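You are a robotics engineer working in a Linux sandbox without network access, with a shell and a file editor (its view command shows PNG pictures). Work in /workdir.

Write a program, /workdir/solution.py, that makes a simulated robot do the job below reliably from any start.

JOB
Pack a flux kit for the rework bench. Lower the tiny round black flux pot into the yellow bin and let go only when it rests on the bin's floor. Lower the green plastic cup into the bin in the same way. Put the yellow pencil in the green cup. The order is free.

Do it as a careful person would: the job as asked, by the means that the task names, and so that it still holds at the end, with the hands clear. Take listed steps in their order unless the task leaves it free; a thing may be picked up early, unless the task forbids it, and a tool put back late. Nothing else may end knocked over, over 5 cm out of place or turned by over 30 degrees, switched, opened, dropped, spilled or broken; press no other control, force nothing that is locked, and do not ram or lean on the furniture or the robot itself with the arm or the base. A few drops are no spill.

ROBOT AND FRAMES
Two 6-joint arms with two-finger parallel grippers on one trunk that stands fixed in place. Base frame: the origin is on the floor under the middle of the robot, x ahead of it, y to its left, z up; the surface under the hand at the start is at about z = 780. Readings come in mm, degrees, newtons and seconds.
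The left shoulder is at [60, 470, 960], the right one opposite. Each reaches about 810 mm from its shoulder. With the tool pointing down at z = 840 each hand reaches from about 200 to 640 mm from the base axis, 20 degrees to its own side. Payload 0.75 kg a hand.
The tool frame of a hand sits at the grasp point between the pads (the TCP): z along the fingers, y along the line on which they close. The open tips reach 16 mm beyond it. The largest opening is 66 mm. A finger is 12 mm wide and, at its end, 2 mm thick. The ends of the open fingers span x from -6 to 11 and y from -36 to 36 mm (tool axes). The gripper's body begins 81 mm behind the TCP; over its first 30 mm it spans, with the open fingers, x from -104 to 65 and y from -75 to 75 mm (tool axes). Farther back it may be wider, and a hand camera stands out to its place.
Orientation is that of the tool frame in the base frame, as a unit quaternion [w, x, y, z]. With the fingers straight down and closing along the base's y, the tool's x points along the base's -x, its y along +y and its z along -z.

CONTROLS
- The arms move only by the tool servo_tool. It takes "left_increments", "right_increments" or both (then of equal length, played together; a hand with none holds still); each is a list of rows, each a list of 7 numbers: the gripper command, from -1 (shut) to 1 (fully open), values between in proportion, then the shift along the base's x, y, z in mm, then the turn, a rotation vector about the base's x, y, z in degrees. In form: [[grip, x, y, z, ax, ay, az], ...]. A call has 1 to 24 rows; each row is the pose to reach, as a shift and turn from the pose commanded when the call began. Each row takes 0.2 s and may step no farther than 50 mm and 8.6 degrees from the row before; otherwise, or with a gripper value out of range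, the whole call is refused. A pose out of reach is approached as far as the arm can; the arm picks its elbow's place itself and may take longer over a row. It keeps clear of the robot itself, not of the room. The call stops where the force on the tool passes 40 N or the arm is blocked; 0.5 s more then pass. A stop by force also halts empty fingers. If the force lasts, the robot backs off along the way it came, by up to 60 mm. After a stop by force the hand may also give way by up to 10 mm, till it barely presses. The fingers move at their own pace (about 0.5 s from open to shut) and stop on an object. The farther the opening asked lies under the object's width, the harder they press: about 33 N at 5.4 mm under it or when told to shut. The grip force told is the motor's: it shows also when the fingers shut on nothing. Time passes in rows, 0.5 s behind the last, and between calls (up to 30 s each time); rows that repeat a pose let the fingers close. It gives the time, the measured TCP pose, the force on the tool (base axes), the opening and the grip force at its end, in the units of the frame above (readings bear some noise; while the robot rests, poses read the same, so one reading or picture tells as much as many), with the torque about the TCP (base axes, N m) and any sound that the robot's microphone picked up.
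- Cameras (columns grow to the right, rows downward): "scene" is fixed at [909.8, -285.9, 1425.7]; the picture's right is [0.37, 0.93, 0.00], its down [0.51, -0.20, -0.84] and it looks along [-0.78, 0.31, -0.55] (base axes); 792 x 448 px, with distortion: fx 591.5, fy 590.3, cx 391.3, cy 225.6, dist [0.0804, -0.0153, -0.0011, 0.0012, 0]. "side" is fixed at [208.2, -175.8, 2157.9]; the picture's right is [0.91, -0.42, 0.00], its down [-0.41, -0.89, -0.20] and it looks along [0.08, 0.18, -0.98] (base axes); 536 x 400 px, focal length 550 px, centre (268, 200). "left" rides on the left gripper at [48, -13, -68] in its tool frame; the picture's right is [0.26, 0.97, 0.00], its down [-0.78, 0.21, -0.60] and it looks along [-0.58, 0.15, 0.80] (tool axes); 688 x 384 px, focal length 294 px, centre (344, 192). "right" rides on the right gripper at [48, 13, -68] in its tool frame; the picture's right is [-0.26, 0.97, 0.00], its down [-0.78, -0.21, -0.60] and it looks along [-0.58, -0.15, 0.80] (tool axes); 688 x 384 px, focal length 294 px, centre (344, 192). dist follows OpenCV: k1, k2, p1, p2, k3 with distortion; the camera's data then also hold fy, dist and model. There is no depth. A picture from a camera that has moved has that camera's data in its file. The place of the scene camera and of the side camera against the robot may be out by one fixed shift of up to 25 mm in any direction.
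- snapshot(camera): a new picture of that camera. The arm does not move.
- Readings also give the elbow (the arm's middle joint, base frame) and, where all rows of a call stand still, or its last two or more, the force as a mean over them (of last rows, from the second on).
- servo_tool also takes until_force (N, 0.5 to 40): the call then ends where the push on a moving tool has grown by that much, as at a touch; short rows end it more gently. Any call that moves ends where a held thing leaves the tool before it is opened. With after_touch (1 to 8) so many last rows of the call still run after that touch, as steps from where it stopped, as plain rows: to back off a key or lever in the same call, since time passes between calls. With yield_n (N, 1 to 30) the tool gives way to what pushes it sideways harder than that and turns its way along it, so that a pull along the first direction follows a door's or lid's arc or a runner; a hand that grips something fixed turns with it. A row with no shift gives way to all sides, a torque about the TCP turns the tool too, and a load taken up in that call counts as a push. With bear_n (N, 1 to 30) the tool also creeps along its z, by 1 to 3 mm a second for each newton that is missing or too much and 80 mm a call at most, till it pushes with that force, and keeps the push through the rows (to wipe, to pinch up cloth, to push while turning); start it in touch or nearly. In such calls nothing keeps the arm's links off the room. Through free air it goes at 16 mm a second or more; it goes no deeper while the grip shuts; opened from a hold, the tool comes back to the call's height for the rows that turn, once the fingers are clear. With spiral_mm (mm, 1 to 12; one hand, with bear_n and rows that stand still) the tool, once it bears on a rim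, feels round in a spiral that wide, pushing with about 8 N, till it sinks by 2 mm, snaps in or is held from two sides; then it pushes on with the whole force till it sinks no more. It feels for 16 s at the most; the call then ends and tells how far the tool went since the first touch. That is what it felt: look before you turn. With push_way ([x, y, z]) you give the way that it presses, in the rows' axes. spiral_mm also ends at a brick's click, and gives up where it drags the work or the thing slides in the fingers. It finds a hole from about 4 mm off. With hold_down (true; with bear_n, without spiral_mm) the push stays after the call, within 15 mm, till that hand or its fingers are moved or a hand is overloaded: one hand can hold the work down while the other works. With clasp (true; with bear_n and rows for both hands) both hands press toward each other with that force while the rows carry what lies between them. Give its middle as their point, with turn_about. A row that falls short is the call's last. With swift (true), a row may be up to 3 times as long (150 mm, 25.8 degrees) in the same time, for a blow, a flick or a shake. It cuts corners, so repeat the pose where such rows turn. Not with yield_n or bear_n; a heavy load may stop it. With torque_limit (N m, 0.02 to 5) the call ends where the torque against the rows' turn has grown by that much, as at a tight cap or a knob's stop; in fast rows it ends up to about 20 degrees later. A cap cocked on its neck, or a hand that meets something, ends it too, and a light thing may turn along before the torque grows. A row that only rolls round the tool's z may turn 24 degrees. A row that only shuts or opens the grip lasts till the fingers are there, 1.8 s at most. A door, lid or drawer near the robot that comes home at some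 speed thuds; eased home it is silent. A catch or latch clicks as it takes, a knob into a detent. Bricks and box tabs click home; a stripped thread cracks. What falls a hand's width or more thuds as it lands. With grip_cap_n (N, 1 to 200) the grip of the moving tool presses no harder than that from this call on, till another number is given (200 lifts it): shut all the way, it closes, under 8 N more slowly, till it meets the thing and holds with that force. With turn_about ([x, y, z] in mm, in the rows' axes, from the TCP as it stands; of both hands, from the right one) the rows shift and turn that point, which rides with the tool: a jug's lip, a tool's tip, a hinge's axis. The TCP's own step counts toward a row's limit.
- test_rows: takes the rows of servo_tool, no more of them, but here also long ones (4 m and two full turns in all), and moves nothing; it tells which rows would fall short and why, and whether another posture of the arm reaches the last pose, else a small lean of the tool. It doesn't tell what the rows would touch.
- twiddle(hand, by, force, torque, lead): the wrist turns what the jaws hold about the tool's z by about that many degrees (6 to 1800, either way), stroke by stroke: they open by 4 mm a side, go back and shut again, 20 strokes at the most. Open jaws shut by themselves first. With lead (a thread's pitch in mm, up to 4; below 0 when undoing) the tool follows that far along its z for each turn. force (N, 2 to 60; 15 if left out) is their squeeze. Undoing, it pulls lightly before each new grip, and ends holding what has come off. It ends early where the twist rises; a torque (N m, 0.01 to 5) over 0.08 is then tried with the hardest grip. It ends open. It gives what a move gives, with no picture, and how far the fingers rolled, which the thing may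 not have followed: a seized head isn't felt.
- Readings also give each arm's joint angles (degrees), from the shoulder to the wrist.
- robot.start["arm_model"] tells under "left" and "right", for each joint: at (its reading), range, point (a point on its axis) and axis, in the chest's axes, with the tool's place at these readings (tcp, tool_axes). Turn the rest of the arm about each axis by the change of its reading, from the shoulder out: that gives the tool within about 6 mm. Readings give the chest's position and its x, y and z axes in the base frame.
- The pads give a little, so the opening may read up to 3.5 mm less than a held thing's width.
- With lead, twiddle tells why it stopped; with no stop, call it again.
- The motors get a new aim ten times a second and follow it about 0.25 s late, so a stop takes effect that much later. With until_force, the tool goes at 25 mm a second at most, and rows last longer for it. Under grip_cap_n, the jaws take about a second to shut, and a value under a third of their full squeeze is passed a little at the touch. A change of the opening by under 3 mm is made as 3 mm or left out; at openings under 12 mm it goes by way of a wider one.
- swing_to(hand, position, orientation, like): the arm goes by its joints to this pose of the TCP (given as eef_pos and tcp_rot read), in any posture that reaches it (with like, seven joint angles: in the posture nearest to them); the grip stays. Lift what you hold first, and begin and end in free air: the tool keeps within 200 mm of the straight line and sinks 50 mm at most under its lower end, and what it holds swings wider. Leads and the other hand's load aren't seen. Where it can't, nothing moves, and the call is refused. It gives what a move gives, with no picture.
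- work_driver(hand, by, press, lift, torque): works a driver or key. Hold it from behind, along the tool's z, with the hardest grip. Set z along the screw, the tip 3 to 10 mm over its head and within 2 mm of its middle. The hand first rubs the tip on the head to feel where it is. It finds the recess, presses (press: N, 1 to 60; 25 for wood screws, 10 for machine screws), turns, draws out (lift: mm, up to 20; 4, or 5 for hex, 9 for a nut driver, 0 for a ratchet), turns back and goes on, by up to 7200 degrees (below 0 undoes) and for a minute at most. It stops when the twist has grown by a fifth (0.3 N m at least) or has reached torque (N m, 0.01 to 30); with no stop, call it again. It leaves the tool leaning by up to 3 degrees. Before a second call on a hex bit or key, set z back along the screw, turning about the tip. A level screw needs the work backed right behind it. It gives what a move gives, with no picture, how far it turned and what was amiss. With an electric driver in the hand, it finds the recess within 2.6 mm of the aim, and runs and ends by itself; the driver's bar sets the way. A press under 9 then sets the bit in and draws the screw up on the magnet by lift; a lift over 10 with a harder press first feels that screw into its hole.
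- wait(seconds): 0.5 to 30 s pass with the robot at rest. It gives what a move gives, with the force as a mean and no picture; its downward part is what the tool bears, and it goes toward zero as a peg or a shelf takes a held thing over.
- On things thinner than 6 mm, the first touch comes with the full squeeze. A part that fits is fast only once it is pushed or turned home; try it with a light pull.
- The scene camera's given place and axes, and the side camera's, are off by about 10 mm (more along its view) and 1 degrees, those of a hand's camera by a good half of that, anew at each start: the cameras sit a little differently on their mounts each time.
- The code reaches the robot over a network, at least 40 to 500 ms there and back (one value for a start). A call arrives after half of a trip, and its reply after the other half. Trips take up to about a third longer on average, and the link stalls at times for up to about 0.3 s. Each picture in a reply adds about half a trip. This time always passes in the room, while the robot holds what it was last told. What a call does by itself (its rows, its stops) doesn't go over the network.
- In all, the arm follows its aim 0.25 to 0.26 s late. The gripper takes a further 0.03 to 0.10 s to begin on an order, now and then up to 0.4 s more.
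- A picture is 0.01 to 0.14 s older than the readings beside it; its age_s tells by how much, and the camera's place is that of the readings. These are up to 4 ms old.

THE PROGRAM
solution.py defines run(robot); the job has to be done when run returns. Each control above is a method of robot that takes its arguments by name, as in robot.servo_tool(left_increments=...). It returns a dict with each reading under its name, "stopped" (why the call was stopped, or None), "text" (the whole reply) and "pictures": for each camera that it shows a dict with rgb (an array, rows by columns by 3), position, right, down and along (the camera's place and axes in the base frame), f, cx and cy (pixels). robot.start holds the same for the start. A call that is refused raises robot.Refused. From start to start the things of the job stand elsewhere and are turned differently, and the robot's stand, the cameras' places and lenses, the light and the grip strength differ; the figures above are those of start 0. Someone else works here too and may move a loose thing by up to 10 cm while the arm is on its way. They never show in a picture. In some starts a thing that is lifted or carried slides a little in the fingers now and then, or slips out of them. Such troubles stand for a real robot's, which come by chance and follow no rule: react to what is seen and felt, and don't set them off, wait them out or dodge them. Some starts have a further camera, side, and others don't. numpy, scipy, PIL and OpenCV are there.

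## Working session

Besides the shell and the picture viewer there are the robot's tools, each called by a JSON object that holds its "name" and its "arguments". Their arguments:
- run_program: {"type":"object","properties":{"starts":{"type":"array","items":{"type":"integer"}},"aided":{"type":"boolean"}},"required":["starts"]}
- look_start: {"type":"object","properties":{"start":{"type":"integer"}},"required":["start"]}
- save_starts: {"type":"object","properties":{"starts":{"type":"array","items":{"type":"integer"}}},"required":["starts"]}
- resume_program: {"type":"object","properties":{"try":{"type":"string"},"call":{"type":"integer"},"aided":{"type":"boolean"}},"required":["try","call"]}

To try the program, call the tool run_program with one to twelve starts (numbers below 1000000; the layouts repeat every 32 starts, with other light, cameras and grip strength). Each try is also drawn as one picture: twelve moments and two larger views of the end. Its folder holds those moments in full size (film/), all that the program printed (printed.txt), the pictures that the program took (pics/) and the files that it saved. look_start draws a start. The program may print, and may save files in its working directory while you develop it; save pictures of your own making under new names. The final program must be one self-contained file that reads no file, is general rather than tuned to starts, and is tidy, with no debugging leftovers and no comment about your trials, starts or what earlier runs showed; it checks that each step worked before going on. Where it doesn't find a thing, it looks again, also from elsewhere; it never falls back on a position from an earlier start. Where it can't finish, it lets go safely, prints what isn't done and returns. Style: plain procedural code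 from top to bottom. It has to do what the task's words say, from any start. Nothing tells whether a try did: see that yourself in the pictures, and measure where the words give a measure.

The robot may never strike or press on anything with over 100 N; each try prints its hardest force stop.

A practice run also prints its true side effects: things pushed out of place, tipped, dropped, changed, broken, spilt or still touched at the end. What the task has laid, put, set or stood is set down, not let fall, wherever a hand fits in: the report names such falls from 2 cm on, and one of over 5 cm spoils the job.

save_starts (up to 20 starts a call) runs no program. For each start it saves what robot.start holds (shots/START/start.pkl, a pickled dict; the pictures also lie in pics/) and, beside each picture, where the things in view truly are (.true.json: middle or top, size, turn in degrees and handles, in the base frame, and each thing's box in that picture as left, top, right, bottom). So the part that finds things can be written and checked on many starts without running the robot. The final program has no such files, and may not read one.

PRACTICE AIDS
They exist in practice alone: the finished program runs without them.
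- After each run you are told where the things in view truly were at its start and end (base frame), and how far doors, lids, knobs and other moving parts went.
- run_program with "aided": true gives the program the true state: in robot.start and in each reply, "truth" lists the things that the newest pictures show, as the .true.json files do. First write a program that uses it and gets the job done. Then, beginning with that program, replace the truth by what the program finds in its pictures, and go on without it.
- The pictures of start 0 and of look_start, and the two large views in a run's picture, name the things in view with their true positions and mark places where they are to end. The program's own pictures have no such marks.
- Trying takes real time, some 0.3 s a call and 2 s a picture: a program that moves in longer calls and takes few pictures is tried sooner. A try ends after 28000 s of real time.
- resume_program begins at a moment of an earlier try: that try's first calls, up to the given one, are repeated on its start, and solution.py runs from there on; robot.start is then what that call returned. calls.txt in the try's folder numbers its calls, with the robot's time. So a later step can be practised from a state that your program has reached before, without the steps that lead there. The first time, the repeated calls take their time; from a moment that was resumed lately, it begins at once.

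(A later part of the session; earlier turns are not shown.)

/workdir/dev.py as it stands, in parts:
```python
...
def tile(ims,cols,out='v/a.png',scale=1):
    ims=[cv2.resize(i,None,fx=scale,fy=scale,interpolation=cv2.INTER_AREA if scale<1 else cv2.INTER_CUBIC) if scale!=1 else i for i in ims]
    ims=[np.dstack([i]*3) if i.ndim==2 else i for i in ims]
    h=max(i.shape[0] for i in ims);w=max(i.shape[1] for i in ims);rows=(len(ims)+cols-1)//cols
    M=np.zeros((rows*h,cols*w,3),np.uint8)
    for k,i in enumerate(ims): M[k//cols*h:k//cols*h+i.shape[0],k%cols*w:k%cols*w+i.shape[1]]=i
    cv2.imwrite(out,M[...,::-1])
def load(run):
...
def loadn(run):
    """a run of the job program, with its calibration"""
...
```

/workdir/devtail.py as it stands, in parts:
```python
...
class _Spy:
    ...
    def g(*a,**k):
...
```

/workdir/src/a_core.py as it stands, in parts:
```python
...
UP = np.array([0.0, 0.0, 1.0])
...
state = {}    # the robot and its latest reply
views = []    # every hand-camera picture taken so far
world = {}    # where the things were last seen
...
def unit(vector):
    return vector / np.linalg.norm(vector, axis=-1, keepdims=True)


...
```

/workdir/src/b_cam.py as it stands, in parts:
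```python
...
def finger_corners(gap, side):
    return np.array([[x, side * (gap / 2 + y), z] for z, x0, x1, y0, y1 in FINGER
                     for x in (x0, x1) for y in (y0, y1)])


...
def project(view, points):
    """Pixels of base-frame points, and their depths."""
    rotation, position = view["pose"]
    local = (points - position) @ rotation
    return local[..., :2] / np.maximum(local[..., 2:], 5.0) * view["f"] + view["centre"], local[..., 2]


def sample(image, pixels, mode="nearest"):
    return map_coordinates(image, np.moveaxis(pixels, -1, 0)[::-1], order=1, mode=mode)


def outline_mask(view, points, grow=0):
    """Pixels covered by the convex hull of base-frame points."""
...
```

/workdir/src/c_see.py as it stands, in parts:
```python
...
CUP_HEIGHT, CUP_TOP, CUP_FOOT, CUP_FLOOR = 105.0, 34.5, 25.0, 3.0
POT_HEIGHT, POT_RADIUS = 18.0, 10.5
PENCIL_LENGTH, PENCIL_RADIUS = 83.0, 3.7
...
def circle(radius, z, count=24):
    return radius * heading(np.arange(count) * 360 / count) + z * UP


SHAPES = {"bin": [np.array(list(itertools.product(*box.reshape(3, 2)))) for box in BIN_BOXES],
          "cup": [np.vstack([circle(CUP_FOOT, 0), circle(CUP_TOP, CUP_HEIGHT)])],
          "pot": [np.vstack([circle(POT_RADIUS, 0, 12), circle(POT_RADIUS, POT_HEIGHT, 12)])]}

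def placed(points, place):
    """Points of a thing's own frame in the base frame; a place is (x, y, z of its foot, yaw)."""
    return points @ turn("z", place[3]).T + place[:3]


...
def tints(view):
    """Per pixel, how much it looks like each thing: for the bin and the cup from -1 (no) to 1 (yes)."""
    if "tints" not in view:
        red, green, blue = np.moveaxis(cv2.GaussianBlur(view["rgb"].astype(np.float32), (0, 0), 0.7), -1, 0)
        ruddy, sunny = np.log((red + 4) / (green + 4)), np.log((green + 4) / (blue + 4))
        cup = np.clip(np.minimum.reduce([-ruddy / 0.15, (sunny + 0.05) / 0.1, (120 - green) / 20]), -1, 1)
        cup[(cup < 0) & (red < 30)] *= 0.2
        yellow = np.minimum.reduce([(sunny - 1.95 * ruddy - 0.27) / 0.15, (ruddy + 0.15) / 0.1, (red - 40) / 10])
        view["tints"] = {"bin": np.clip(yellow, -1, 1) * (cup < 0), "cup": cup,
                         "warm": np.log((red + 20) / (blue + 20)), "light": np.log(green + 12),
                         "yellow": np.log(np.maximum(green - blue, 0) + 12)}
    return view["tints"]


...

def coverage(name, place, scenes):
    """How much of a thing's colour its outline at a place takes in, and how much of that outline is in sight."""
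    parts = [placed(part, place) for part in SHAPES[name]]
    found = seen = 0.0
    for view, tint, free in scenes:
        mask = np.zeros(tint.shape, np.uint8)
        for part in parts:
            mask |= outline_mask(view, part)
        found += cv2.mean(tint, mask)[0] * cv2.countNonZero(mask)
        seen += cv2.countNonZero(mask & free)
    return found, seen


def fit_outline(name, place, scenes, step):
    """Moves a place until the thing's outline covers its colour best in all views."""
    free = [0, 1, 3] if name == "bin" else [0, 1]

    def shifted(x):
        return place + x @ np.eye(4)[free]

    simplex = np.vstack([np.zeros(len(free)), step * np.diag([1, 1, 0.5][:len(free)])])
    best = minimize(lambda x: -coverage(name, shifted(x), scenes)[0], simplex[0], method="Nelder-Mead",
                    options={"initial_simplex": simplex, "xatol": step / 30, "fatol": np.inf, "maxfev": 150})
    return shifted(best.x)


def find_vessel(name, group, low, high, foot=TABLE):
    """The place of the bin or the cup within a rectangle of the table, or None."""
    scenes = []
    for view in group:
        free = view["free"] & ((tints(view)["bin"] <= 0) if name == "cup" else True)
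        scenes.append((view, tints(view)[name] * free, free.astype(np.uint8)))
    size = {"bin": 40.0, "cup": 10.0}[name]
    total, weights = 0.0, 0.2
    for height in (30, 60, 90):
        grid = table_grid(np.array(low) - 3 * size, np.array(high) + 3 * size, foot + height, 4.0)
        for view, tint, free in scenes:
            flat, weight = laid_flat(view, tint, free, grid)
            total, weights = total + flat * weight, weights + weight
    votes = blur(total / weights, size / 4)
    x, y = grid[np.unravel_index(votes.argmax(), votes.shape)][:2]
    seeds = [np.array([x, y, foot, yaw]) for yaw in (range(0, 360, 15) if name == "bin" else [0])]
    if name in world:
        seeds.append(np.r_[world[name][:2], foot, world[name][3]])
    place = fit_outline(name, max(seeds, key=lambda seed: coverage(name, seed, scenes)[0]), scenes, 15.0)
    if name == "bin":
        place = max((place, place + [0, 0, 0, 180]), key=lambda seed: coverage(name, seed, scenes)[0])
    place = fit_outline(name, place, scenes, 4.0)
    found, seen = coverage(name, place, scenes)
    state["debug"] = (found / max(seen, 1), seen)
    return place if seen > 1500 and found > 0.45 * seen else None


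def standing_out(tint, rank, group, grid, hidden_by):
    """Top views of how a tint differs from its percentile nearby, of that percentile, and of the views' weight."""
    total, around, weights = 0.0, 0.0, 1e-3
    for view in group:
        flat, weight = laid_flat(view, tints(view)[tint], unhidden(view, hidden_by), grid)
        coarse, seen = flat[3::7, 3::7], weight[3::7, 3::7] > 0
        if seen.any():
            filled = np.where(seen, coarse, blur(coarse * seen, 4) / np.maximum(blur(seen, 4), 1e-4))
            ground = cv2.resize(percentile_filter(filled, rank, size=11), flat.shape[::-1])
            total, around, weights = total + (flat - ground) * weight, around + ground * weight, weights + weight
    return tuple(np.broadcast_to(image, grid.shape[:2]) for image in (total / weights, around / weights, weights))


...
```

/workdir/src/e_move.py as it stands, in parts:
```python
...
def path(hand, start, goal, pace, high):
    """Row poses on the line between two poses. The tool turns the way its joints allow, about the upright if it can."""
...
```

```bash
cd /workdir && python - <<'EOF'
p='/workdir/src/c_see.py';s=open(p).read()
s=s.replace('''        cup = np.clip(np.minimum.reduce([-ruddy / 0.15, (sunny + 0.05) / 0.1, (120 - green) / 20]), -1, 1)
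''','''        cup = np.clip(np.minimum.reduce([(0.12 * sunny - ruddy) / 0.15, (sunny + 0.05) / 0.1, (120 - green) / 20,
                                         (90 - red) / 20]), -1, 1)
''')
s=s.replace('''circle(POT_RADIUS, POT_HEIGHT, 12)])]}''','''circle(POT_RADIUS, POT_HEIGHT, 12)])],
          "pencil": [np.vstack([circle(radius, x, 6) for radius, x in ((PENCIL_RADIUS, -PENCIL_LENGTH / 2),
                               (PENCIL_RADIUS, PENCIL_LENGTH / 2 - 7), (1.5, PENCIL_LENGTH / 2))])[:, ::-1]
                     + PENCIL_RADIUS * UP]}''')
a=s.index('def coverage(');b=s.index('def find_vessel(')
s=s[:a]+'''def coverage(name, place, scenes):
    """How much of a thing's colour its outline at a place takes in, and how much of that outline is in sight."""
    parts = [placed(part, place) for part in SHAPES[name]]
    found = seen = 0.0
    for view, tint, free in scenes:
        mask = np.zeros(tint.shape, np.uint8)
        for part in parts:
            mask |= outline_mask(view, part)
        found += cv2.mean(tint, mask)[0] * cv2.countNonZero(mask)
        seen += cv2.countNonZero(mask & free)
    return found, seen


def scene_of(name, view):
    """A view with a thing's tint in it; the pot and the pencil are told from what lies round their last place."""
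    tint, free = tints(view), view["free"]
    if name in ("bin", "cup"):
        image, free = tint[name], free & ((tint["bin"] <= 0) | (name == "bin"))
    else:
        near = outline_mask(view, placed(SHAPES[name][0], world[name]), 45) & free
        near = near if near.any() else free
        if name == "pot":
            image = 2 - 4 * tint["warm"] / max(np.percentile(tint["warm"][near], 75), 0.25)
            image = np.minimum(image, (np.percentile(tint["light"][near], 75) + 0.5 - tint["light"]) / 0.2)
        else:
            image = (tint["yellow"] - np.median(tint["yellow"][near]) - 0.3) / 0.15
    return view, (np.clip(image, -1, 1) * free).astype(np.float32), free.astype(np.uint8)


def fit_outline(name, place, scenes, step):
    """Moves a place until the thing's outline covers its colour best in all views."""
    free = [0, 1, 3] if name in ("bin", "pencil") else [0, 1]

    def shifted(x):
        return place + x @ np.eye(4)[free]

    simplex = np.vstack([np.zeros(len(free)), step * np.diag([1, 1, 0.5][:len(free)])])
    best = minimize(lambda x: -coverage(name, shifted(x), scenes)[0], simplex[0], method="Nelder-Mead",
                    options={"initial_simplex": simplex, "xatol": step / 30, "fatol": np.inf, "maxfev": 150})
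    return shifted(best.x)


'''+s[b:]
s=s.replace('''    scenes = []
    for view in group:
        free = view["free"] & ((tints(view)["bin"] <= 0) if name == "cup" else True)
        scenes.append((view, tints(view)[name] * free, free.astype(np.uint8)))
''','''    scenes = [scene_of(name, view) for view in group]
''')
open(p,'w').write(s)
EOF
cat > t18.py <<'EOF'
from dev import *
RUNS=sorted(glob.glob('/workdir/runs/00[78]_*'))
name=sys.argv[1];ims=[]
for run in RUNS:
    L,E=loadn(run);N=E['notes']
    k=[n for n in N if n['f']=='pack_'+name][0]
    ls=[n for n in N if n['f']=='look' and k['c0']<=n['c0']<k['c1']]
    if len(ls)<3: continue
    print(run[-7:],end=' ')
    for n in ls[1:3]+(ls[8:9] if name=='cup' else []):
        world.clear();world.update(n['world']);v=views[int(n['r'][4:])]
        sc=[scene_of(name,v)];f0,s0=coverage(name,world[name],sc)
        p=fit_outline(name,world[name],sc,3.);f,s=coverage(name,p,sc)
        R=v['tool'][0];yy=unit(R[:,1]*[1,1,0]);xx=np.cross(UP,yy);d=(p-world[name])
        print(f"| side {d[:3]@yy:5.1f} along {d[:3]@xx:5.1f} yaw {d[3]:4.1f} r0 {f0/max(s0,1):5.2f} r {f/max(s,1):4.2f} n {s:6.0f}",end=' ')
        im=v['rgb'].copy();im=(255*(im/255.)**.6).astype(np.uint8)
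        for q,c in((world[name],(255,0,0)),(p,(0,255,255))):
            m=outline_mask(v,placed(SHAPES[name][0],q)).astype(np.uint8);cv2.drawContours(im,cv2.findContours(m,cv2.RETR_EXTERNAL,cv2.CHAIN_APPROX_NONE)[0],-1,c,1)
        t=((sc[0][1]+1)*127).astype(np.uint8)
        sl=(slice(0,230),slice(230,470)) if name!='cup' else (slice(0,320,2),slice(40,640,2))
        ims+=[im[sl],t[sl]]
    print()
tile(ims,8 if name!='cup' else 6)
EOF
python t18.py pot; cp v/a.png v/b.png; python t18.py pencil; cp v/a.png v/c.png;  python t18.py cup
```

```text
_start1 | side  -3.3 along  -5.0 yaw  0.0 r0  0.10 r 0.32 n   3509 | side  -3.7 along  -4.9 yaw  0.0 r0  0.38 r 0.72 n   5333 
_start2 | side   1.9 along  -2.5 yaw  0.0 r0  0.26 r 0.36 n   3603 | side   1.0 along  -3.1 yaw  0.0 r0  0.25 r 0.33 n   5371 
start10 | side  11.6 along  -3.9 yaw  0.0 r0 -0.83 r -0.65 n   3175 | side -21.9 along -59.0 yaw  0.0 r0 -0.99 r 0.71 n   2033 
start11 | side   0.8 along  -0.4 yaw  0.0 r0  0.28 r 0.29 n   3715 | side   0.3 along  -1.2 yaw  0.0 r0  0.28 r 0.31 n   6035 
_start3 | side   2.0 along  -2.1 yaw  0.0 r0  0.35 r 0.43 n   3387 | side   2.4 along  -2.3 yaw  0.0 r0  0.35 r 0.45 n   5255 
_start4 | side  -1.2 along  -3.3 yaw  0.0 r0  0.33 r 0.46 n   3046 | side  -2.7 along  -4.6 yaw  0.0 r0  0.28 r 0.49 n   4531 
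_start5 | side  -2.7 along -10.3 yaw  0.0 r0  0.01 r 0.15 n   2710 | side  -2.4 along  -4.5 yaw  0.0 r0  0.11 r 0.25 n   4450 
_start6 | side  -4.7 along  -4.8 yaw  0.0 r0  0.05 r 0.35 n   3628 | side  -4.2 along  -3.9 yaw  0.0 r0  0.21 r 0.45 n   5806 
_start7 | side  -0.9 along  -1.2 yaw  0.0 r0  0.35 r 0.38 n   3442 | side  -1.4 along  -2.6 yaw  0.0 r0  0.45 r 0.56 n   5357 
_start9 | side   4.1 along  -0.3 yaw  0.0 r0  0.23 r 0.39 n   3215 | side   3.9 along  -1.6 yaw  0.0 r0  0.28 r 0.43 n   4628 
_start1 | side   0.9 along  -0.1 yaw  0.5 r0  0.42 r 0.55 n   2147 | side   2.1 along -19.6 yaw  0.4 r0  0.12 r 0.78 n    773 
_start2 | side   0.3 along   1.3 yaw -0.0 r0  0.71 r 0.75 n   2094 | side  -1.0 along -23.6 yaw -3.4 r0  0.16 r 0.92 n    801 
start10 | side  -0.0 along   1.4 yaw  0.2 r0  0.88 r 0.92 n   1855 | side  -0.4 along -13.5 yaw  0.1 r0  0.35 r 0.82 n    931 
_start3 | side  -0.6 along   0.7 yaw  0.5 r0  0.78 r 0.94 n   1744 | side  -1.1 along   0.6 yaw  0.1 r0  0.59 r 0.73 n   1636 
_start4 | side   0.7 along  -1.7 yaw  0.1 r0  0.50 r 0.69 n   1930 | side   0.7 along -18.8 yaw  0.2 r0  0.17 r 0.86 n    831 
_start5 | side   0.5 along   0.4 yaw  0.3 r0  0.79 r 0.88 n   2594 | side   0.2 along   0.6 yaw  0.1 r0  0.87 r 0.91 n   4539 
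_start7 | side   1.1 along   0.2 yaw  0.4 r0  0.50 r 0.67 n   2279 | side   1.1 along -11.2 yaw -0.1 r0  0.30 r 0.84 n   1399 
_start9 | side  -0.3 along   2.0 yaw  0.2 r0  0.78 r 0.84 n   2175 | side   0.5 along -19.5 yaw  1.4 r0  0.19 r 0.76 n    779 
_start1 | side  -3.7 along  -0.4 yaw  0.0 r0  0.86 r 0.89 n  27130 | side  -3.8 along  -3.0 yaw  0.0 r0  0.82 r 0.89 n  44300 | side   2.1 along  16.7 yaw  0.0 r0  0.70 r 0.69 n  17215 
_start2 | side  -0.3 along   1.6 yaw  0.0 r0  0.93 r 0.93 n  24508 | side  -1.5 along  -6.5 yaw  0.0 r0  0.67 r 0.76 n  36136 | side  13.3 along   0.9 yaw  0.0 r0  0.85 r 0.84 n  17476 
start10 | side  -5.3 along  -1.4 yaw  0.0 r0  0.69 r 0.76 n  23178 | side -11.2 along  -7.1 yaw  0.0 r0  0.33 r 0.56 n  24236 | side  -6.4 along   2.6 yaw  0.0 r0  0.75 r 0.78 n  12212 
start11 | side   1.0 along  -0.1 yaw  0.0 r0  0.95 r 0.95 n  24096 | side   2.3 along  -1.5 yaw  0.0 r0  0.78 r 0.84 n  31902 | side  -0.0 along   5.6 yaw  0.0 r0  0.97 r 0.98 n  15351 
_start3 | side   1.6 along   4.6 yaw  0.0 r0  0.91 r 0.94 n  27444 | side  -2.5 along  -2.5 yaw  0.0 r0  0.71 r 0.76 n  36661 | side   4.1 along   5.3 yaw  0.0 r0  0.79 r 0.87 n  14566 
_start4 | side   1.3 along  -1.5 yaw  0.0 r0  0.93 r 0.94 n  25925 | side   0.9 along  -2.1 yaw  0.0 r0  0.85 r 0.88 n  34833 | side   1.1 along -13.3 yaw  0.0 r0  0.81 r 0.83 n   5879 
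_start5 | side  -3.6 along  -1.4 yaw  0.0 r0  0.84 r 0.90 n  23325 | side  -8.0 along  -6.0 yaw  0.0 r0  0.58 r 0.74 n  26270 | side  -7.5 along  -0.2 yaw  0.0 r0  0.72 r 0.93 n  13114 
_start6 | side  -2.8 along  -1.2 yaw  0.0 r0  0.89 r 0.93 n  27923 | side  -6.1 along  -5.1 yaw  0.0 r0  0.56 r 0.70 n  35107 | side  -4.7 along   1.0 yaw  0.0 r0  0.91 r 0.96 n  15682 
_start7 | side   1.0 along   3.8 yaw  0.0 r0  0.82 r 0.87 n  24713 | side  -4.0 along  -3.4 yaw  0.0 r0  0.75 r 0.84 n  38039 | side   2.4 along   3.0 yaw  0.0 r0  0.66 r 0.70 n  12843 
_start9 | side  -0.2 along  -1.6 yaw  0.0 r0  0.96 r 0.96 n  22013 | side  -2.1 along  -1.7 yaw  0.0 r0  0.88 r 0.93 n  41390 | side  -7.6 along  -2.9 yaw  0.0 r0  0.85 r 0.85 n   5695 
```

View /workdir/v/b.png

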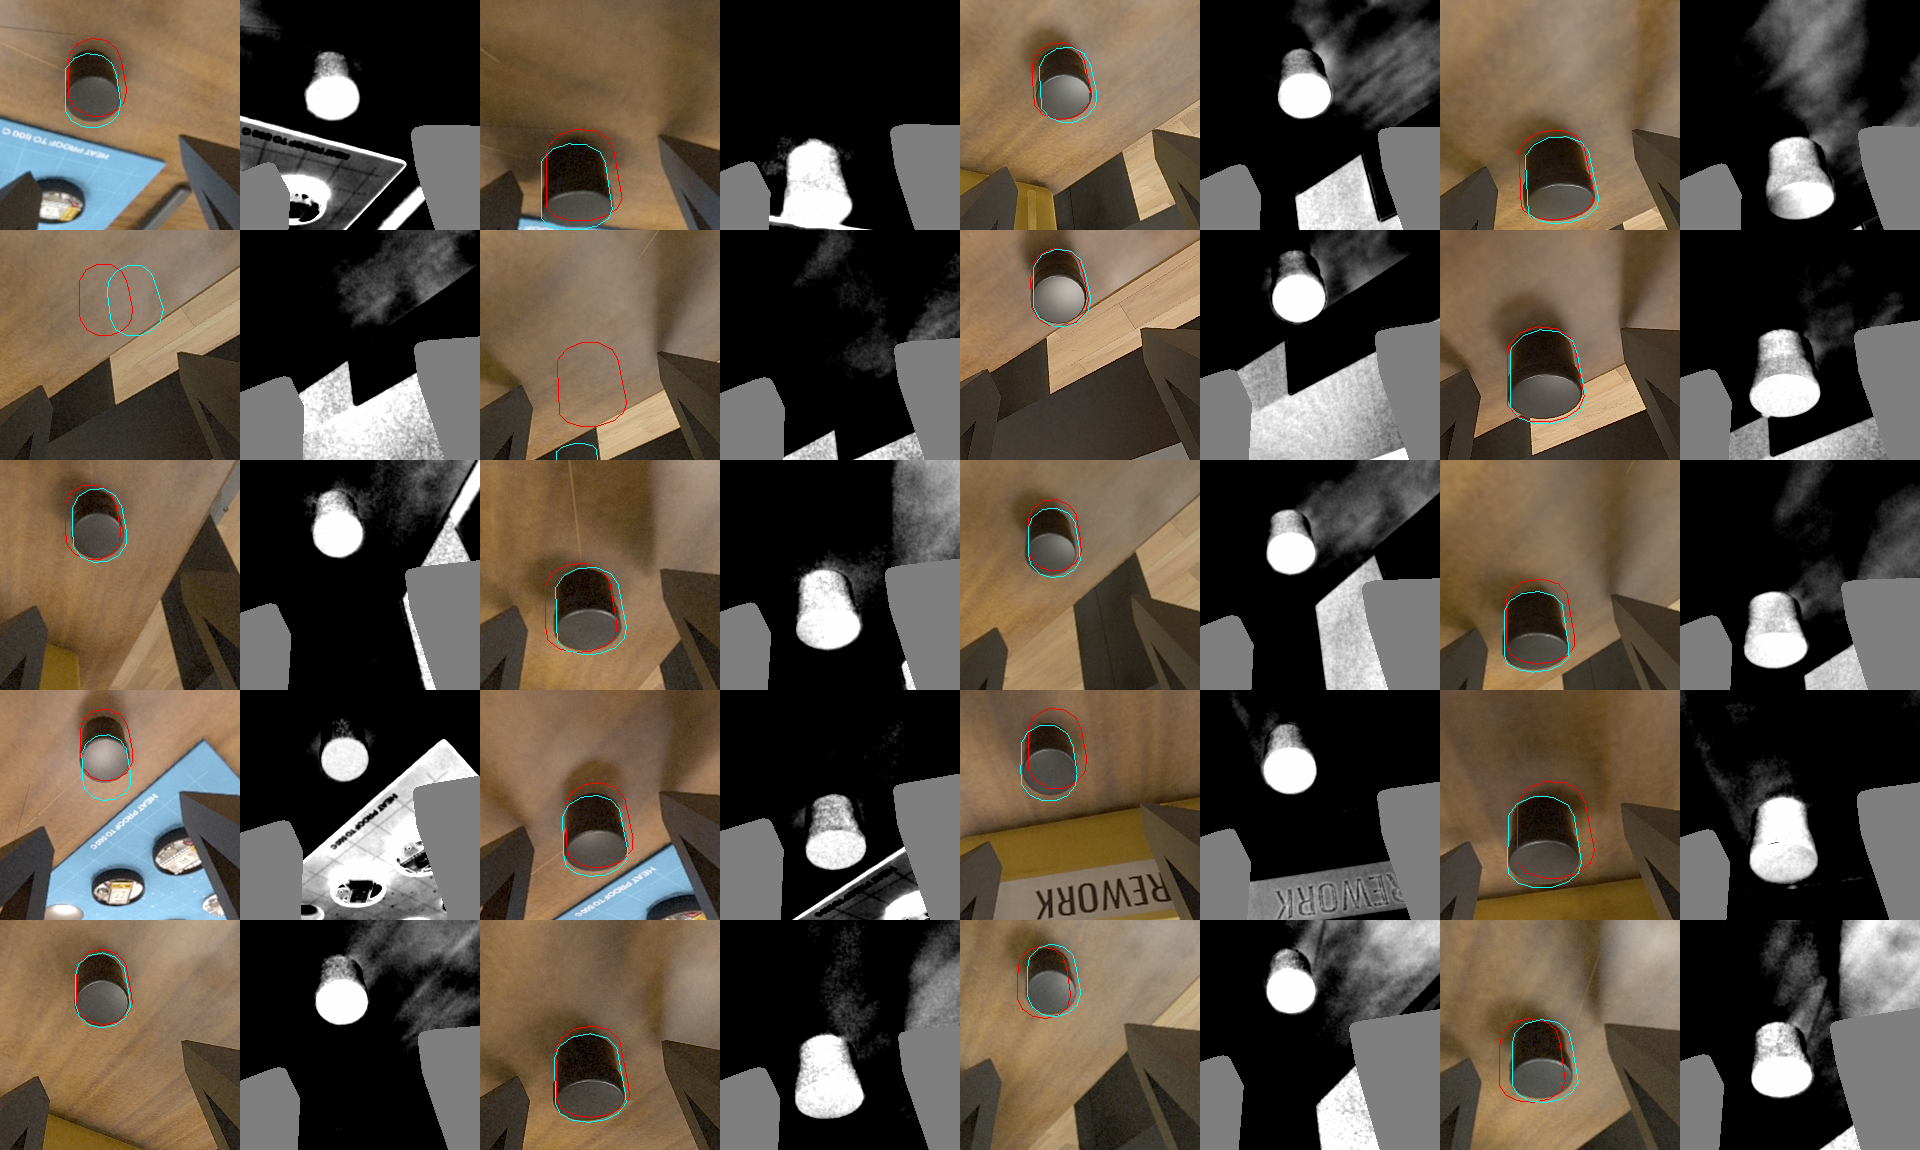

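```bash
cd /workdir && python - <<'EOF'
p='/workdir/src/c_see.py';s=open(p).read()
s=s.replace('circle(POT_RADIUS, 0, 12), circle(POT_RADIUS, POT_HEIGHT, 12)])]','circle(POT_RADIUS - 0.8, 0), circle(POT_RADIUS, POT_HEIGHT)])]')
s=s.replace('circle(CUP_FOOT, 0), circle(CUP_TOP, CUP_HEIGHT)','circle(CUP_FOOT, 0), circle(CUP_TOP, CUP_HEIGHT, 40)')
a=s.index('def standing_out(')
s=s[:a]+'''def silhouette(view, points):
    """Spots along the outline of a convex thing in a view, and the directions across it in the picture."""
    pixels = project(view, points)[0]
    corners = cv2.convexHull(pixels.astype(np.float32), returnPoints=False).ravel()
    spots, across = [], []
    for a, b in zip(corners, np.roll(corners, 1)):
        side = pixels[b] - pixels[a]
        shares = (np.arange(count := int(min(np.linalg.norm(side), 600) / 3) + 1)[:, None] + 0.5) / count
        spots.append(points[a] + shares * (points[b] - points[a]))
        across.append(np.tile(unit(side[::-1] * [1, -1]), (count, 1)))
    return np.vstack(spots), np.vstack(across)


def edge_strength(view, spots, across, width):
    """How sharply the colour changes across outlines, from 0 to 1, and the number of their spots in sight."""
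    pixels = project(view, spots)[0]
    light, warm = (sample(image, pixels + width * across) - sample(image, pixels - width * across)
                   for image in (tints(view)["light"], tints(view)["warm"]))
    seen = sample(view["free"].astype(np.float32), pixels, "constant")
    return (np.tanh(np.hypot(light, 2 * warm) / 0.4) * seen).sum(-1) / (seen.sum(-1) + 10), seen.sum(-1)


def fit_edges(name, view):
    """Shifts a thing's last place by up to a centimetre so that its outline lies on the edges in a close view."""
    place = world[name]
    for step, reach, width in ((1.0, 10, 3.0), (0.3, 5, 1.5)):
        spots, across = silhouette(view, placed(SHAPES[name][0], place))
        shifts = step * np.array(list(itertools.product(*[range(-reach, reach + 1)] * 2, [0])))
        strength, seen = edge_strength(view, spots + shifts[:, None], across, width)
        place = place + np.r_[shifts[strength.argmax()], 0]
    state["debug"] = strength.max(), seen[strength.argmax()]
    return place


'''+s[a:]
open(p,'w').write(s)
s=open('/workdir/t18.py').read()
s=s.replace("p=fit_outline(name,world[name],sc,3.);","p=fit_edges(name,v);").replace("n {s:6.0f}","n {s:6.0f} e {state['debug'][0]:.2f} {state['debug'][1]:3.0f}").replace("ims+=[im[sl],t[sl]]","ims+=[im[sl]]").replace("8 if name!='cup' else 6","8 if name!='cup' else 6")
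open('/workdir/t18.py','w').write(s)
EOF
python t18.py pot; cp v/a.png v/b.png; python t18.py pencil; cp v/a.png v/c.png;  python t18.py cup; python - <<'EOF'
import sys; sys.path.insert(0,'/workdir')
from dev import *
for run in sorted(glob.glob('/workdir/runs/008_*')):
    E=pickle.load(open(run+'/end.pkl','rb'));o=[]
    for n in E['notes']:
        if n['f']=='touch_down' or (n['f']=='set_gap' and n['a'][-1]==0):
            R,p=n['pose'];g=np.vstack([finger_corners(n['gap'],s) for s in(-1,1)])@R.T+p
            o.append(f"{n['f'][:5]} {g[:,2].min()-780:.1f}"+(f" ({n['c1']-n['c0']},{n['r']})" if n['f']=='touch_down' else ''))
    print(run[-7:],' | '.join(o))
a=cv2.imread('/workdir/v/a.png');b=cv2.imread('/workdir/v/b.png');tile([b[...,::-1],a[...,::-1]],1,scale=0.85)
EOF
```

```text
_start1 | side  -2.6 along  -2.6 yaw  0.0 r0  0.15 r 0.32 n   3539 e 0.78  90 | side  -3.0 along  -4.0 yaw  0.0 r0  0.43 r 0.73 n   5288 e 0.81  99 
_start2 | side   0.5 along  -0.9 yaw  0.0 r0  0.30 r 0.33 n   3561 e 0.76  90 | side   0.2 along  -1.8 yaw  0.0 r0  0.29 r 0.34 n   5302 e 0.82  99 
start10 | side  -4.5 along -11.1 yaw  0.0 r0 -0.84 r -0.95 n   2662 e 0.18  66 | side  -9.3 along  -4.4 yaw  0.0 r0 -0.99 r -1.00 n   4018 e 0.26  75 
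start11 | side   0.0 along   0.8 yaw  0.0 r0  0.31 r 0.29 n   3668 e 0.74  91 | side  -0.1 along   0.3 yaw  0.0 r0  0.32 r 0.31 n   6016 e 0.68 107 
_start3 | side   1.4 along  -1.5 yaw  0.0 r0  0.40 r 0.45 n   3297 e 0.63  90 | side   1.4 along  -1.5 yaw  0.0 r0  0.41 r 0.47 n   5121 e 0.58  97 
_start4 | side  -2.5 along  -2.1 yaw  0.0 r0  0.38 r 0.46 n   2993 e 0.79  78 | side  -2.8 along  -3.5 yaw  0.0 r0  0.34 r 0.50 n   4482 e 0.85  93 
_start5 | side  -1.1 along  -1.5 yaw  0.0 r0  0.05 r 0.08 n   2981 e 0.73  86 | side  -1.6 along  -2.4 yaw  0.0 r0  0.16 r 0.25 n   4460 e 0.78  94 
_start6 | side  -3.6 along  -3.3 yaw  0.0 r0  0.10 r 0.36 n   3613 e 0.66  92 | side  -4.4 along  -4.5 yaw  0.0 r0  0.25 r 0.48 n   5551 e 0.57 102 
_start7 | side  -1.4 along  -0.8 yaw  0.0 r0  0.39 r 0.39 n   3366 e 0.84  90 | side  -1.8 along  -1.9 yaw  0.0 r0  0.51 r 0.59 n   5242 e 0.86 100 
_start9 | side   2.6 along   0.2 yaw  0.0 r0  0.27 r 0.38 n   3128 e 0.65  87 | side   2.8 along  -0.4 yaw  0.0 r0  0.32 r 0.43 n   4568 e 0.61  94 
_start1 | side   0.5 along   0.9 yaw  0.0 r0  0.42 r 0.50 n   2183 e 0.83  81 | side   0.7 along   0.8 yaw  0.0 r0  0.12 r 0.18 n   1200 e 0.76  55 
_start2 | side   0.1 along  -1.5 yaw  0.0 r0  0.71 r 0.73 n   2083 e 0.79  79 | side   0.4 along  -1.7 yaw  0.0 r0  0.16 r 0.25 n   1178 e 0.73  54 
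start10 | side  -0.1 along  -2.1 yaw  0.0 r0  0.88 r 0.88 n   1885 e 0.80  75 | side  -0.8 along   3.1 yaw  0.0 r0  0.35 r 0.25 n   1407 e 0.73  58 
_start3 | side  -0.9 along   3.3 yaw  0.0 r0  0.78 r 0.96 n   1721 e 0.82  78 | side  -1.3 along   1.5 yaw  0.0 r0  0.59 r 0.68 n   1688 e 0.79  68 
_start4 | side   0.8 along  -0.6 yaw  0.0 r0  0.50 r 0.64 n   1991 e 0.82  87 | side   0.6 along  -0.8 yaw  0.0 r0  0.17 r 0.25 n   1218 e 0.80  55 
_start5 | side   0.7 along   0.3 yaw  0.0 r0  0.79 r 0.86 n   2607 e 0.89 126 | side   0.4 along  -0.0 yaw  0.0 r0  0.87 r 0.87 n   4603 e 0.90 147 
_start7 | side   0.8 along  -0.6 yaw  0.0 r0  0.50 r 0.68 n   2262 e 0.83  92 | side   0.7 along  -0.4 yaw  0.0 r0  0.30 r 0.43 n   1819 e 0.81  73 
_start9 | side  -0.5 along  -0.7 yaw  0.0 r0  0.78 r 0.80 n   2211 e 0.81  80 | side  -0.5 along   1.5 yaw  0.0 r0  0.19 r 0.14 n   1346 e 0.72  55 
_start1 | side  -0.9 along  -0.5 yaw  0.0 r0  0.86 r 0.87 n  26854 e 0.82 152 | side   0.9 along   3.3 yaw  0.0 r0  0.81 r 0.72 n  50591 e 0.59 175 | side   0.9 along  12.1 yaw  0.0 r0  0.70 r 0.68 n  16618 e 0.42 152 
_start2 | side   2.4 along   1.2 yaw  0.0 r0  0.92 r 0.91 n  24411 e 0.85 144 | side   3.9 along   5.0 yaw  0.0 r0  0.67 r 0.55 n  44305 e 0.46 189 | side  11.5 along  -0.6 yaw  0.0 r0  0.85 r 0.84 n  17092 e 0.91 182 
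start10 | side  -2.6 along  -2.3 yaw  0.0 r0  0.69 r 0.73 n  23111 e 0.66 147 | side  -0.9 along   0.4 yaw  0.0 r0  0.33 r 0.33 n  31604 e 0.43 194 | side  -6.3 along   2.0 yaw  0.0 r0  0.75 r 0.78 n  12251 e 0.93 156 
start11 | side  -1.4 along  -0.9 yaw  0.0 r0  0.95 r 0.93 n  24102 e 0.79 125 | side  -2.4 along   1.1 yaw  0.0 r0  0.78 r 0.71 n  35005 e 0.60 168 | side  -0.3 along   6.6 yaw  0.0 r0  0.97 r 0.98 n  15274 e 0.91 126 
_start3 | side   2.6 along   5.5 yaw  0.0 r0  0.90 r 0.93 n  27561 e 0.87 152 | side   2.8 along   7.0 yaw  0.0 r0  0.71 r 0.54 n  44361 e 0.65 152 | side   4.1 along   5.3 yaw  0.0 r0  0.79 r 0.87 n  14579 e 0.94 155 
_start4 | side  -0.3 along   0.3 yaw  0.0 r0  0.93 r 0.93 n  26084 e 0.80 158 | side  -0.9 along   2.1 yaw  0.0 r0  0.85 r 0.80 n  36837 e 0.55 181 | side   2.8 along -11.6 yaw  0.0 r0  0.81 r 0.83 n   5765 e 0.79 123 
_start5 | side  -1.1 along  -1.5 yaw  0.0 r0  0.84 r 0.86 n  23330 e 0.80 123 | side  -0.7 along   1.7 yaw  0.0 r0  0.57 r 0.54 n  31159 e 0.62 141 | side  -7.7 along  -0.2 yaw  0.0 r0  0.72 r 0.93 n  13128 e 0.94 160 
_start6 | side  -1.9 along  -0.7 yaw  0.0 r0  0.88 r 0.92 n  28036 e 0.87 141 | side  -1.8 along   0.5 yaw  0.0 r0  0.56 r 0.57 n  38720 e 0.58 164 | side  -4.7 along   0.8 yaw  0.0 r0  0.90 r 0.96 n  15706 e 0.94 166 
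_start7 | side   0.2 along   3.1 yaw  0.0 r0  0.82 r 0.86 n  24873 e 0.91 146 | side   0.8 along   4.5 yaw  0.0 r0  0.75 r 0.64 n  44436 e 0.61 156 | side   2.4 along   2.8 yaw  0.0 r0  0.66 r 0.70 n  12910 e 0.94 160 
_start9 | side   0.1 along  -1.4 yaw  0.0 r0  0.96 r 0.95 n  22171 e 0.88 134 | side  -0.1 along   1.0 yaw  0.0 r0  0.88 r 0.86 n  43692 e 0.70 132 | side  -7.2 along   0.7 yaw  0.0 r0  0.85 r 0.86 n   5632 e 0.78 134 
start10 set_g 2.9 | touch 8.0 (6,True) | touch 3.7 (3,True) | set_g 3.7 | set_g 81.0 | touch 83.8 (10,True)
start11 set_g 3.8 | touch 6.1 (5,True) | set_g 79.2 | touch 83.5 (10,True)
_start3 set_g 3.2 | touch 7.0 (7,True) | touch 0.5 (5,True) | set_g 1.0 | set_g 81.1 | touch 84.4 (9,True)
_start4 set_g 2.9 | touch 7.1 (7,True) | touch 1.5 (3,True) | set_g 2.0 | set_g 82.1 | touch 87.8 (7,True)
_start5 set_g 3.6 | touch 7.6 (6,True) | touch 1.4 (4,True) | set_g 1.4 | set_g 83.0 | touch 86.1 (9,True)
_start6 set_g 5.3 | touch 9.6 (5,True) | set_g 79.8 | touch 84.3 (11,True)
_start7 set_g 3.8 | touch 6.4 (6,True) | touch 1.9 (4,True) | set_g 1.8 | set_g 80.3 | touch 85.2 (9,True)
_start9 set_g 4.2 | touch 7.9 (5,True) | touch 1.3 (4,True) | set_g 1.4 | set_g 80.6 | touch 83.2 (11,True)
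```

View /workdir/v/a.png

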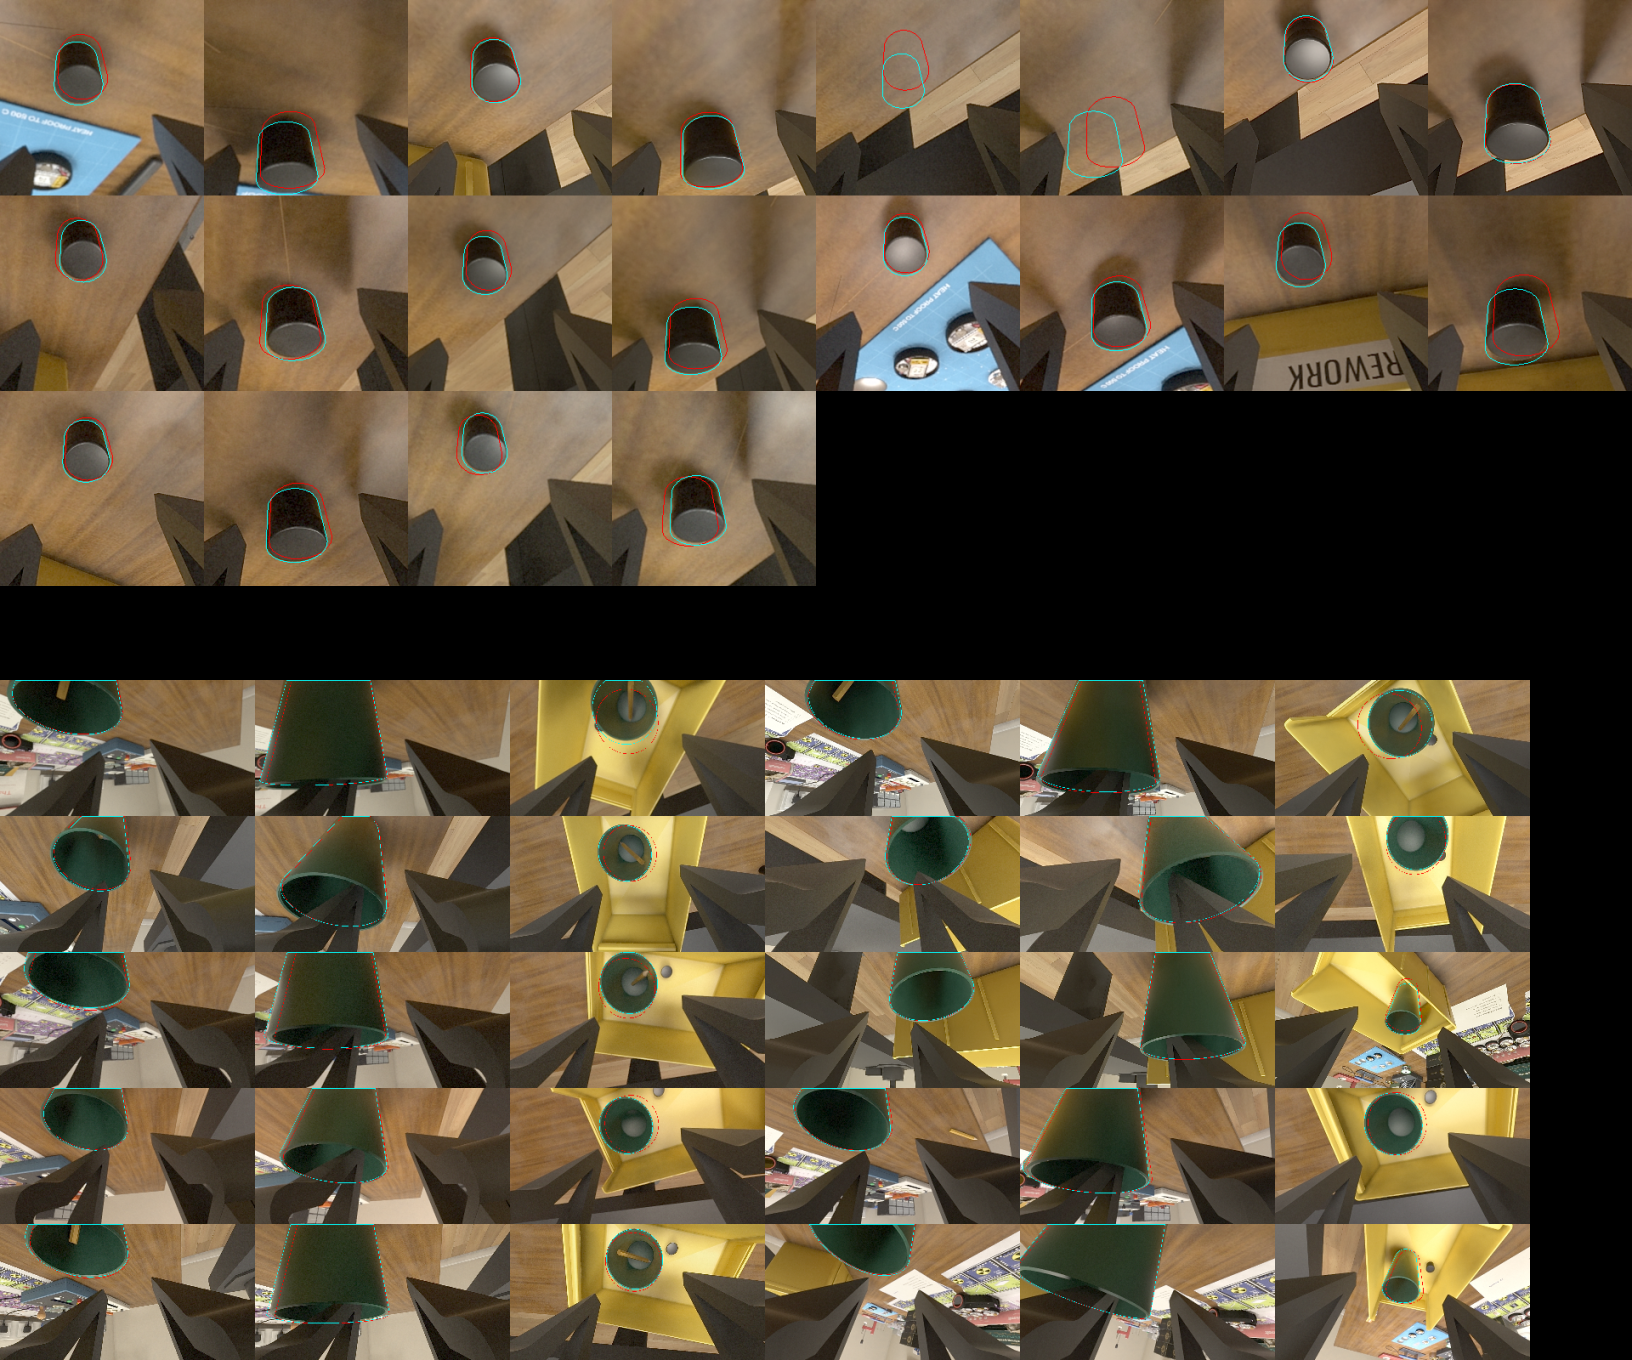

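```bash
cd /workdir && python - <<'EOF'
import sys; sys.path.insert(0,'/workdir')
from dev import *
FF=[]
for run in sorted(glob.glob('/workdir/runs/00[78]_*')):
    E=pickle.load(open(run+'/end.pkl','rb'));L=pickle.load(open(run+'/log.pkl','rb'))
    for n in E['notes']:
        if n['f']=='glide' and n['d']>0 and n['r']:
            par=[m for m in E['notes'] if m['f']=='lower' and m['c0']<=n['c0']<m['c1']]
            if par: FF.append((n['force'][2],n['pose'][1][2]-n['a'][2][2]))
        if n['f']=='touch_down' and '008' in run:
            h=n['a'][0];D=[L[k][2] for k in range(n['c0']-1,n['c1'])]
            z=np.array([d[h+'_eef_pos'][2] for d in D]);F=np.array([d[h+'_contact_force'][2] for d in D])
            print(run[-7:],h[0],'dz',' '.join(f'{x:.1f}' for x in -np.diff(z)),'  F',' '.join(f'{x:.0f}' for x in F))
FF=np.array(FF);print(np.percentile(FF[:,0],[0,5,50,95,99,100]),FF[FF[:,1]>3][:,0].max())
EOF
```

```text
start10 r dz 1.1 0.7 1.2 0.6 0.1 -0.4   F 3 4 4 4 6 9 -1
start10 l dz -0.0 -0.0 -0.8   F 4 8 10 3
start10 r dz 1.8 1.8 2.0 1.4 0.7 1.9 0.6 0.1 0.2 -0.0   F 6 6 5 4 5 5 6 6 9 12 1
start11 r dz 1.1 0.6 2.1 -0.0 -0.2   F 2 3 3 4 6 1
start11 l dz 1.6 2.4 1.9 0.7 2.1 1.9 0.6 -0.0 -0.0 -0.0   F 5 6 6 4 5 5 5 5 8 10 -1
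_start3 r dz 1.8 1.1 2.4 0.4 0.1 -0.2 0.1   F 5 5 5 4 7 9 9 1
_start3 l dz 1.3 1.7 0.8 0.1 -0.2   F 5 6 6 8 12 -2
_start3 r dz 1.7 1.0 2.0 1.3 0.8 1.5 0.7 -0.0 0.1   F 4 4 5 4 5 6 5 7 7 2
_start4 r dz 1.2 1.9 1.2 0.3 -0.0 -0.0 -0.0   F 7 6 4 5 8 9 9 3
_start4 l dz 1.3 0.3 0.2   F 4 6 12 -8
_start4 l dz 2.8 0.6 1.9 1.5 -0.0 0.3 -0.0   F 5 5 6 6 6 8 10 2
_start5 r dz 1.2 1.8 1.4 0.5 -0.0 -0.1   F 6 6 6 7 9 11 2
_start5 l dz 0.1 0.8 0.7 -0.7   F 4 4 5 8 -2
_start5 r dz 1.8 1.7 1.8 2.3 0.9 0.4 -0.0 0.3 -0.2   F 7 6 6 6 5 6 7 9 14 2
_start6 r dz 2.2 0.6 0.1 -0.2 -0.0   F 5 6 6 9 10 2
_start6 r dz 1.6 1.9 1.4 1.6 2.1 1.9 0.3 0.1 0.1 -0.1 0.1   F 6 5 5 5 5 5 5 6 8 9 12 2
_start7 r dz 0.4 1.2 2.9 0.3 0.1 0.1   F 4 6 5 5 6 8 2
_start7 l dz 0.1 0.4 -0.0 -0.1   F 5 4 8 9 2
_start7 r dz 1.1 1.7 1.6 1.4 1.4 1.2 0.1 0.2 -0.1   F 6 7 5 5 6 6 5 6 8 2
_start9 r dz 0.1 1.8 0.1 1.3 -0.0   F 4 5 5 5 6 0
_start9 l dz 0.6 1.3 -0.0 -0.0   F 4 5 8 12 -0
_start9 l dz 2.5 0.9 1.8 1.2 1.7 1.9 1.5 0.2 0.1 -0.0 0.3   F 6 6 6 5 6 5 6 6 8 9 9 2
[-3.    2.33  5.7   7.2   7.9   9.4 ] 7.6
```

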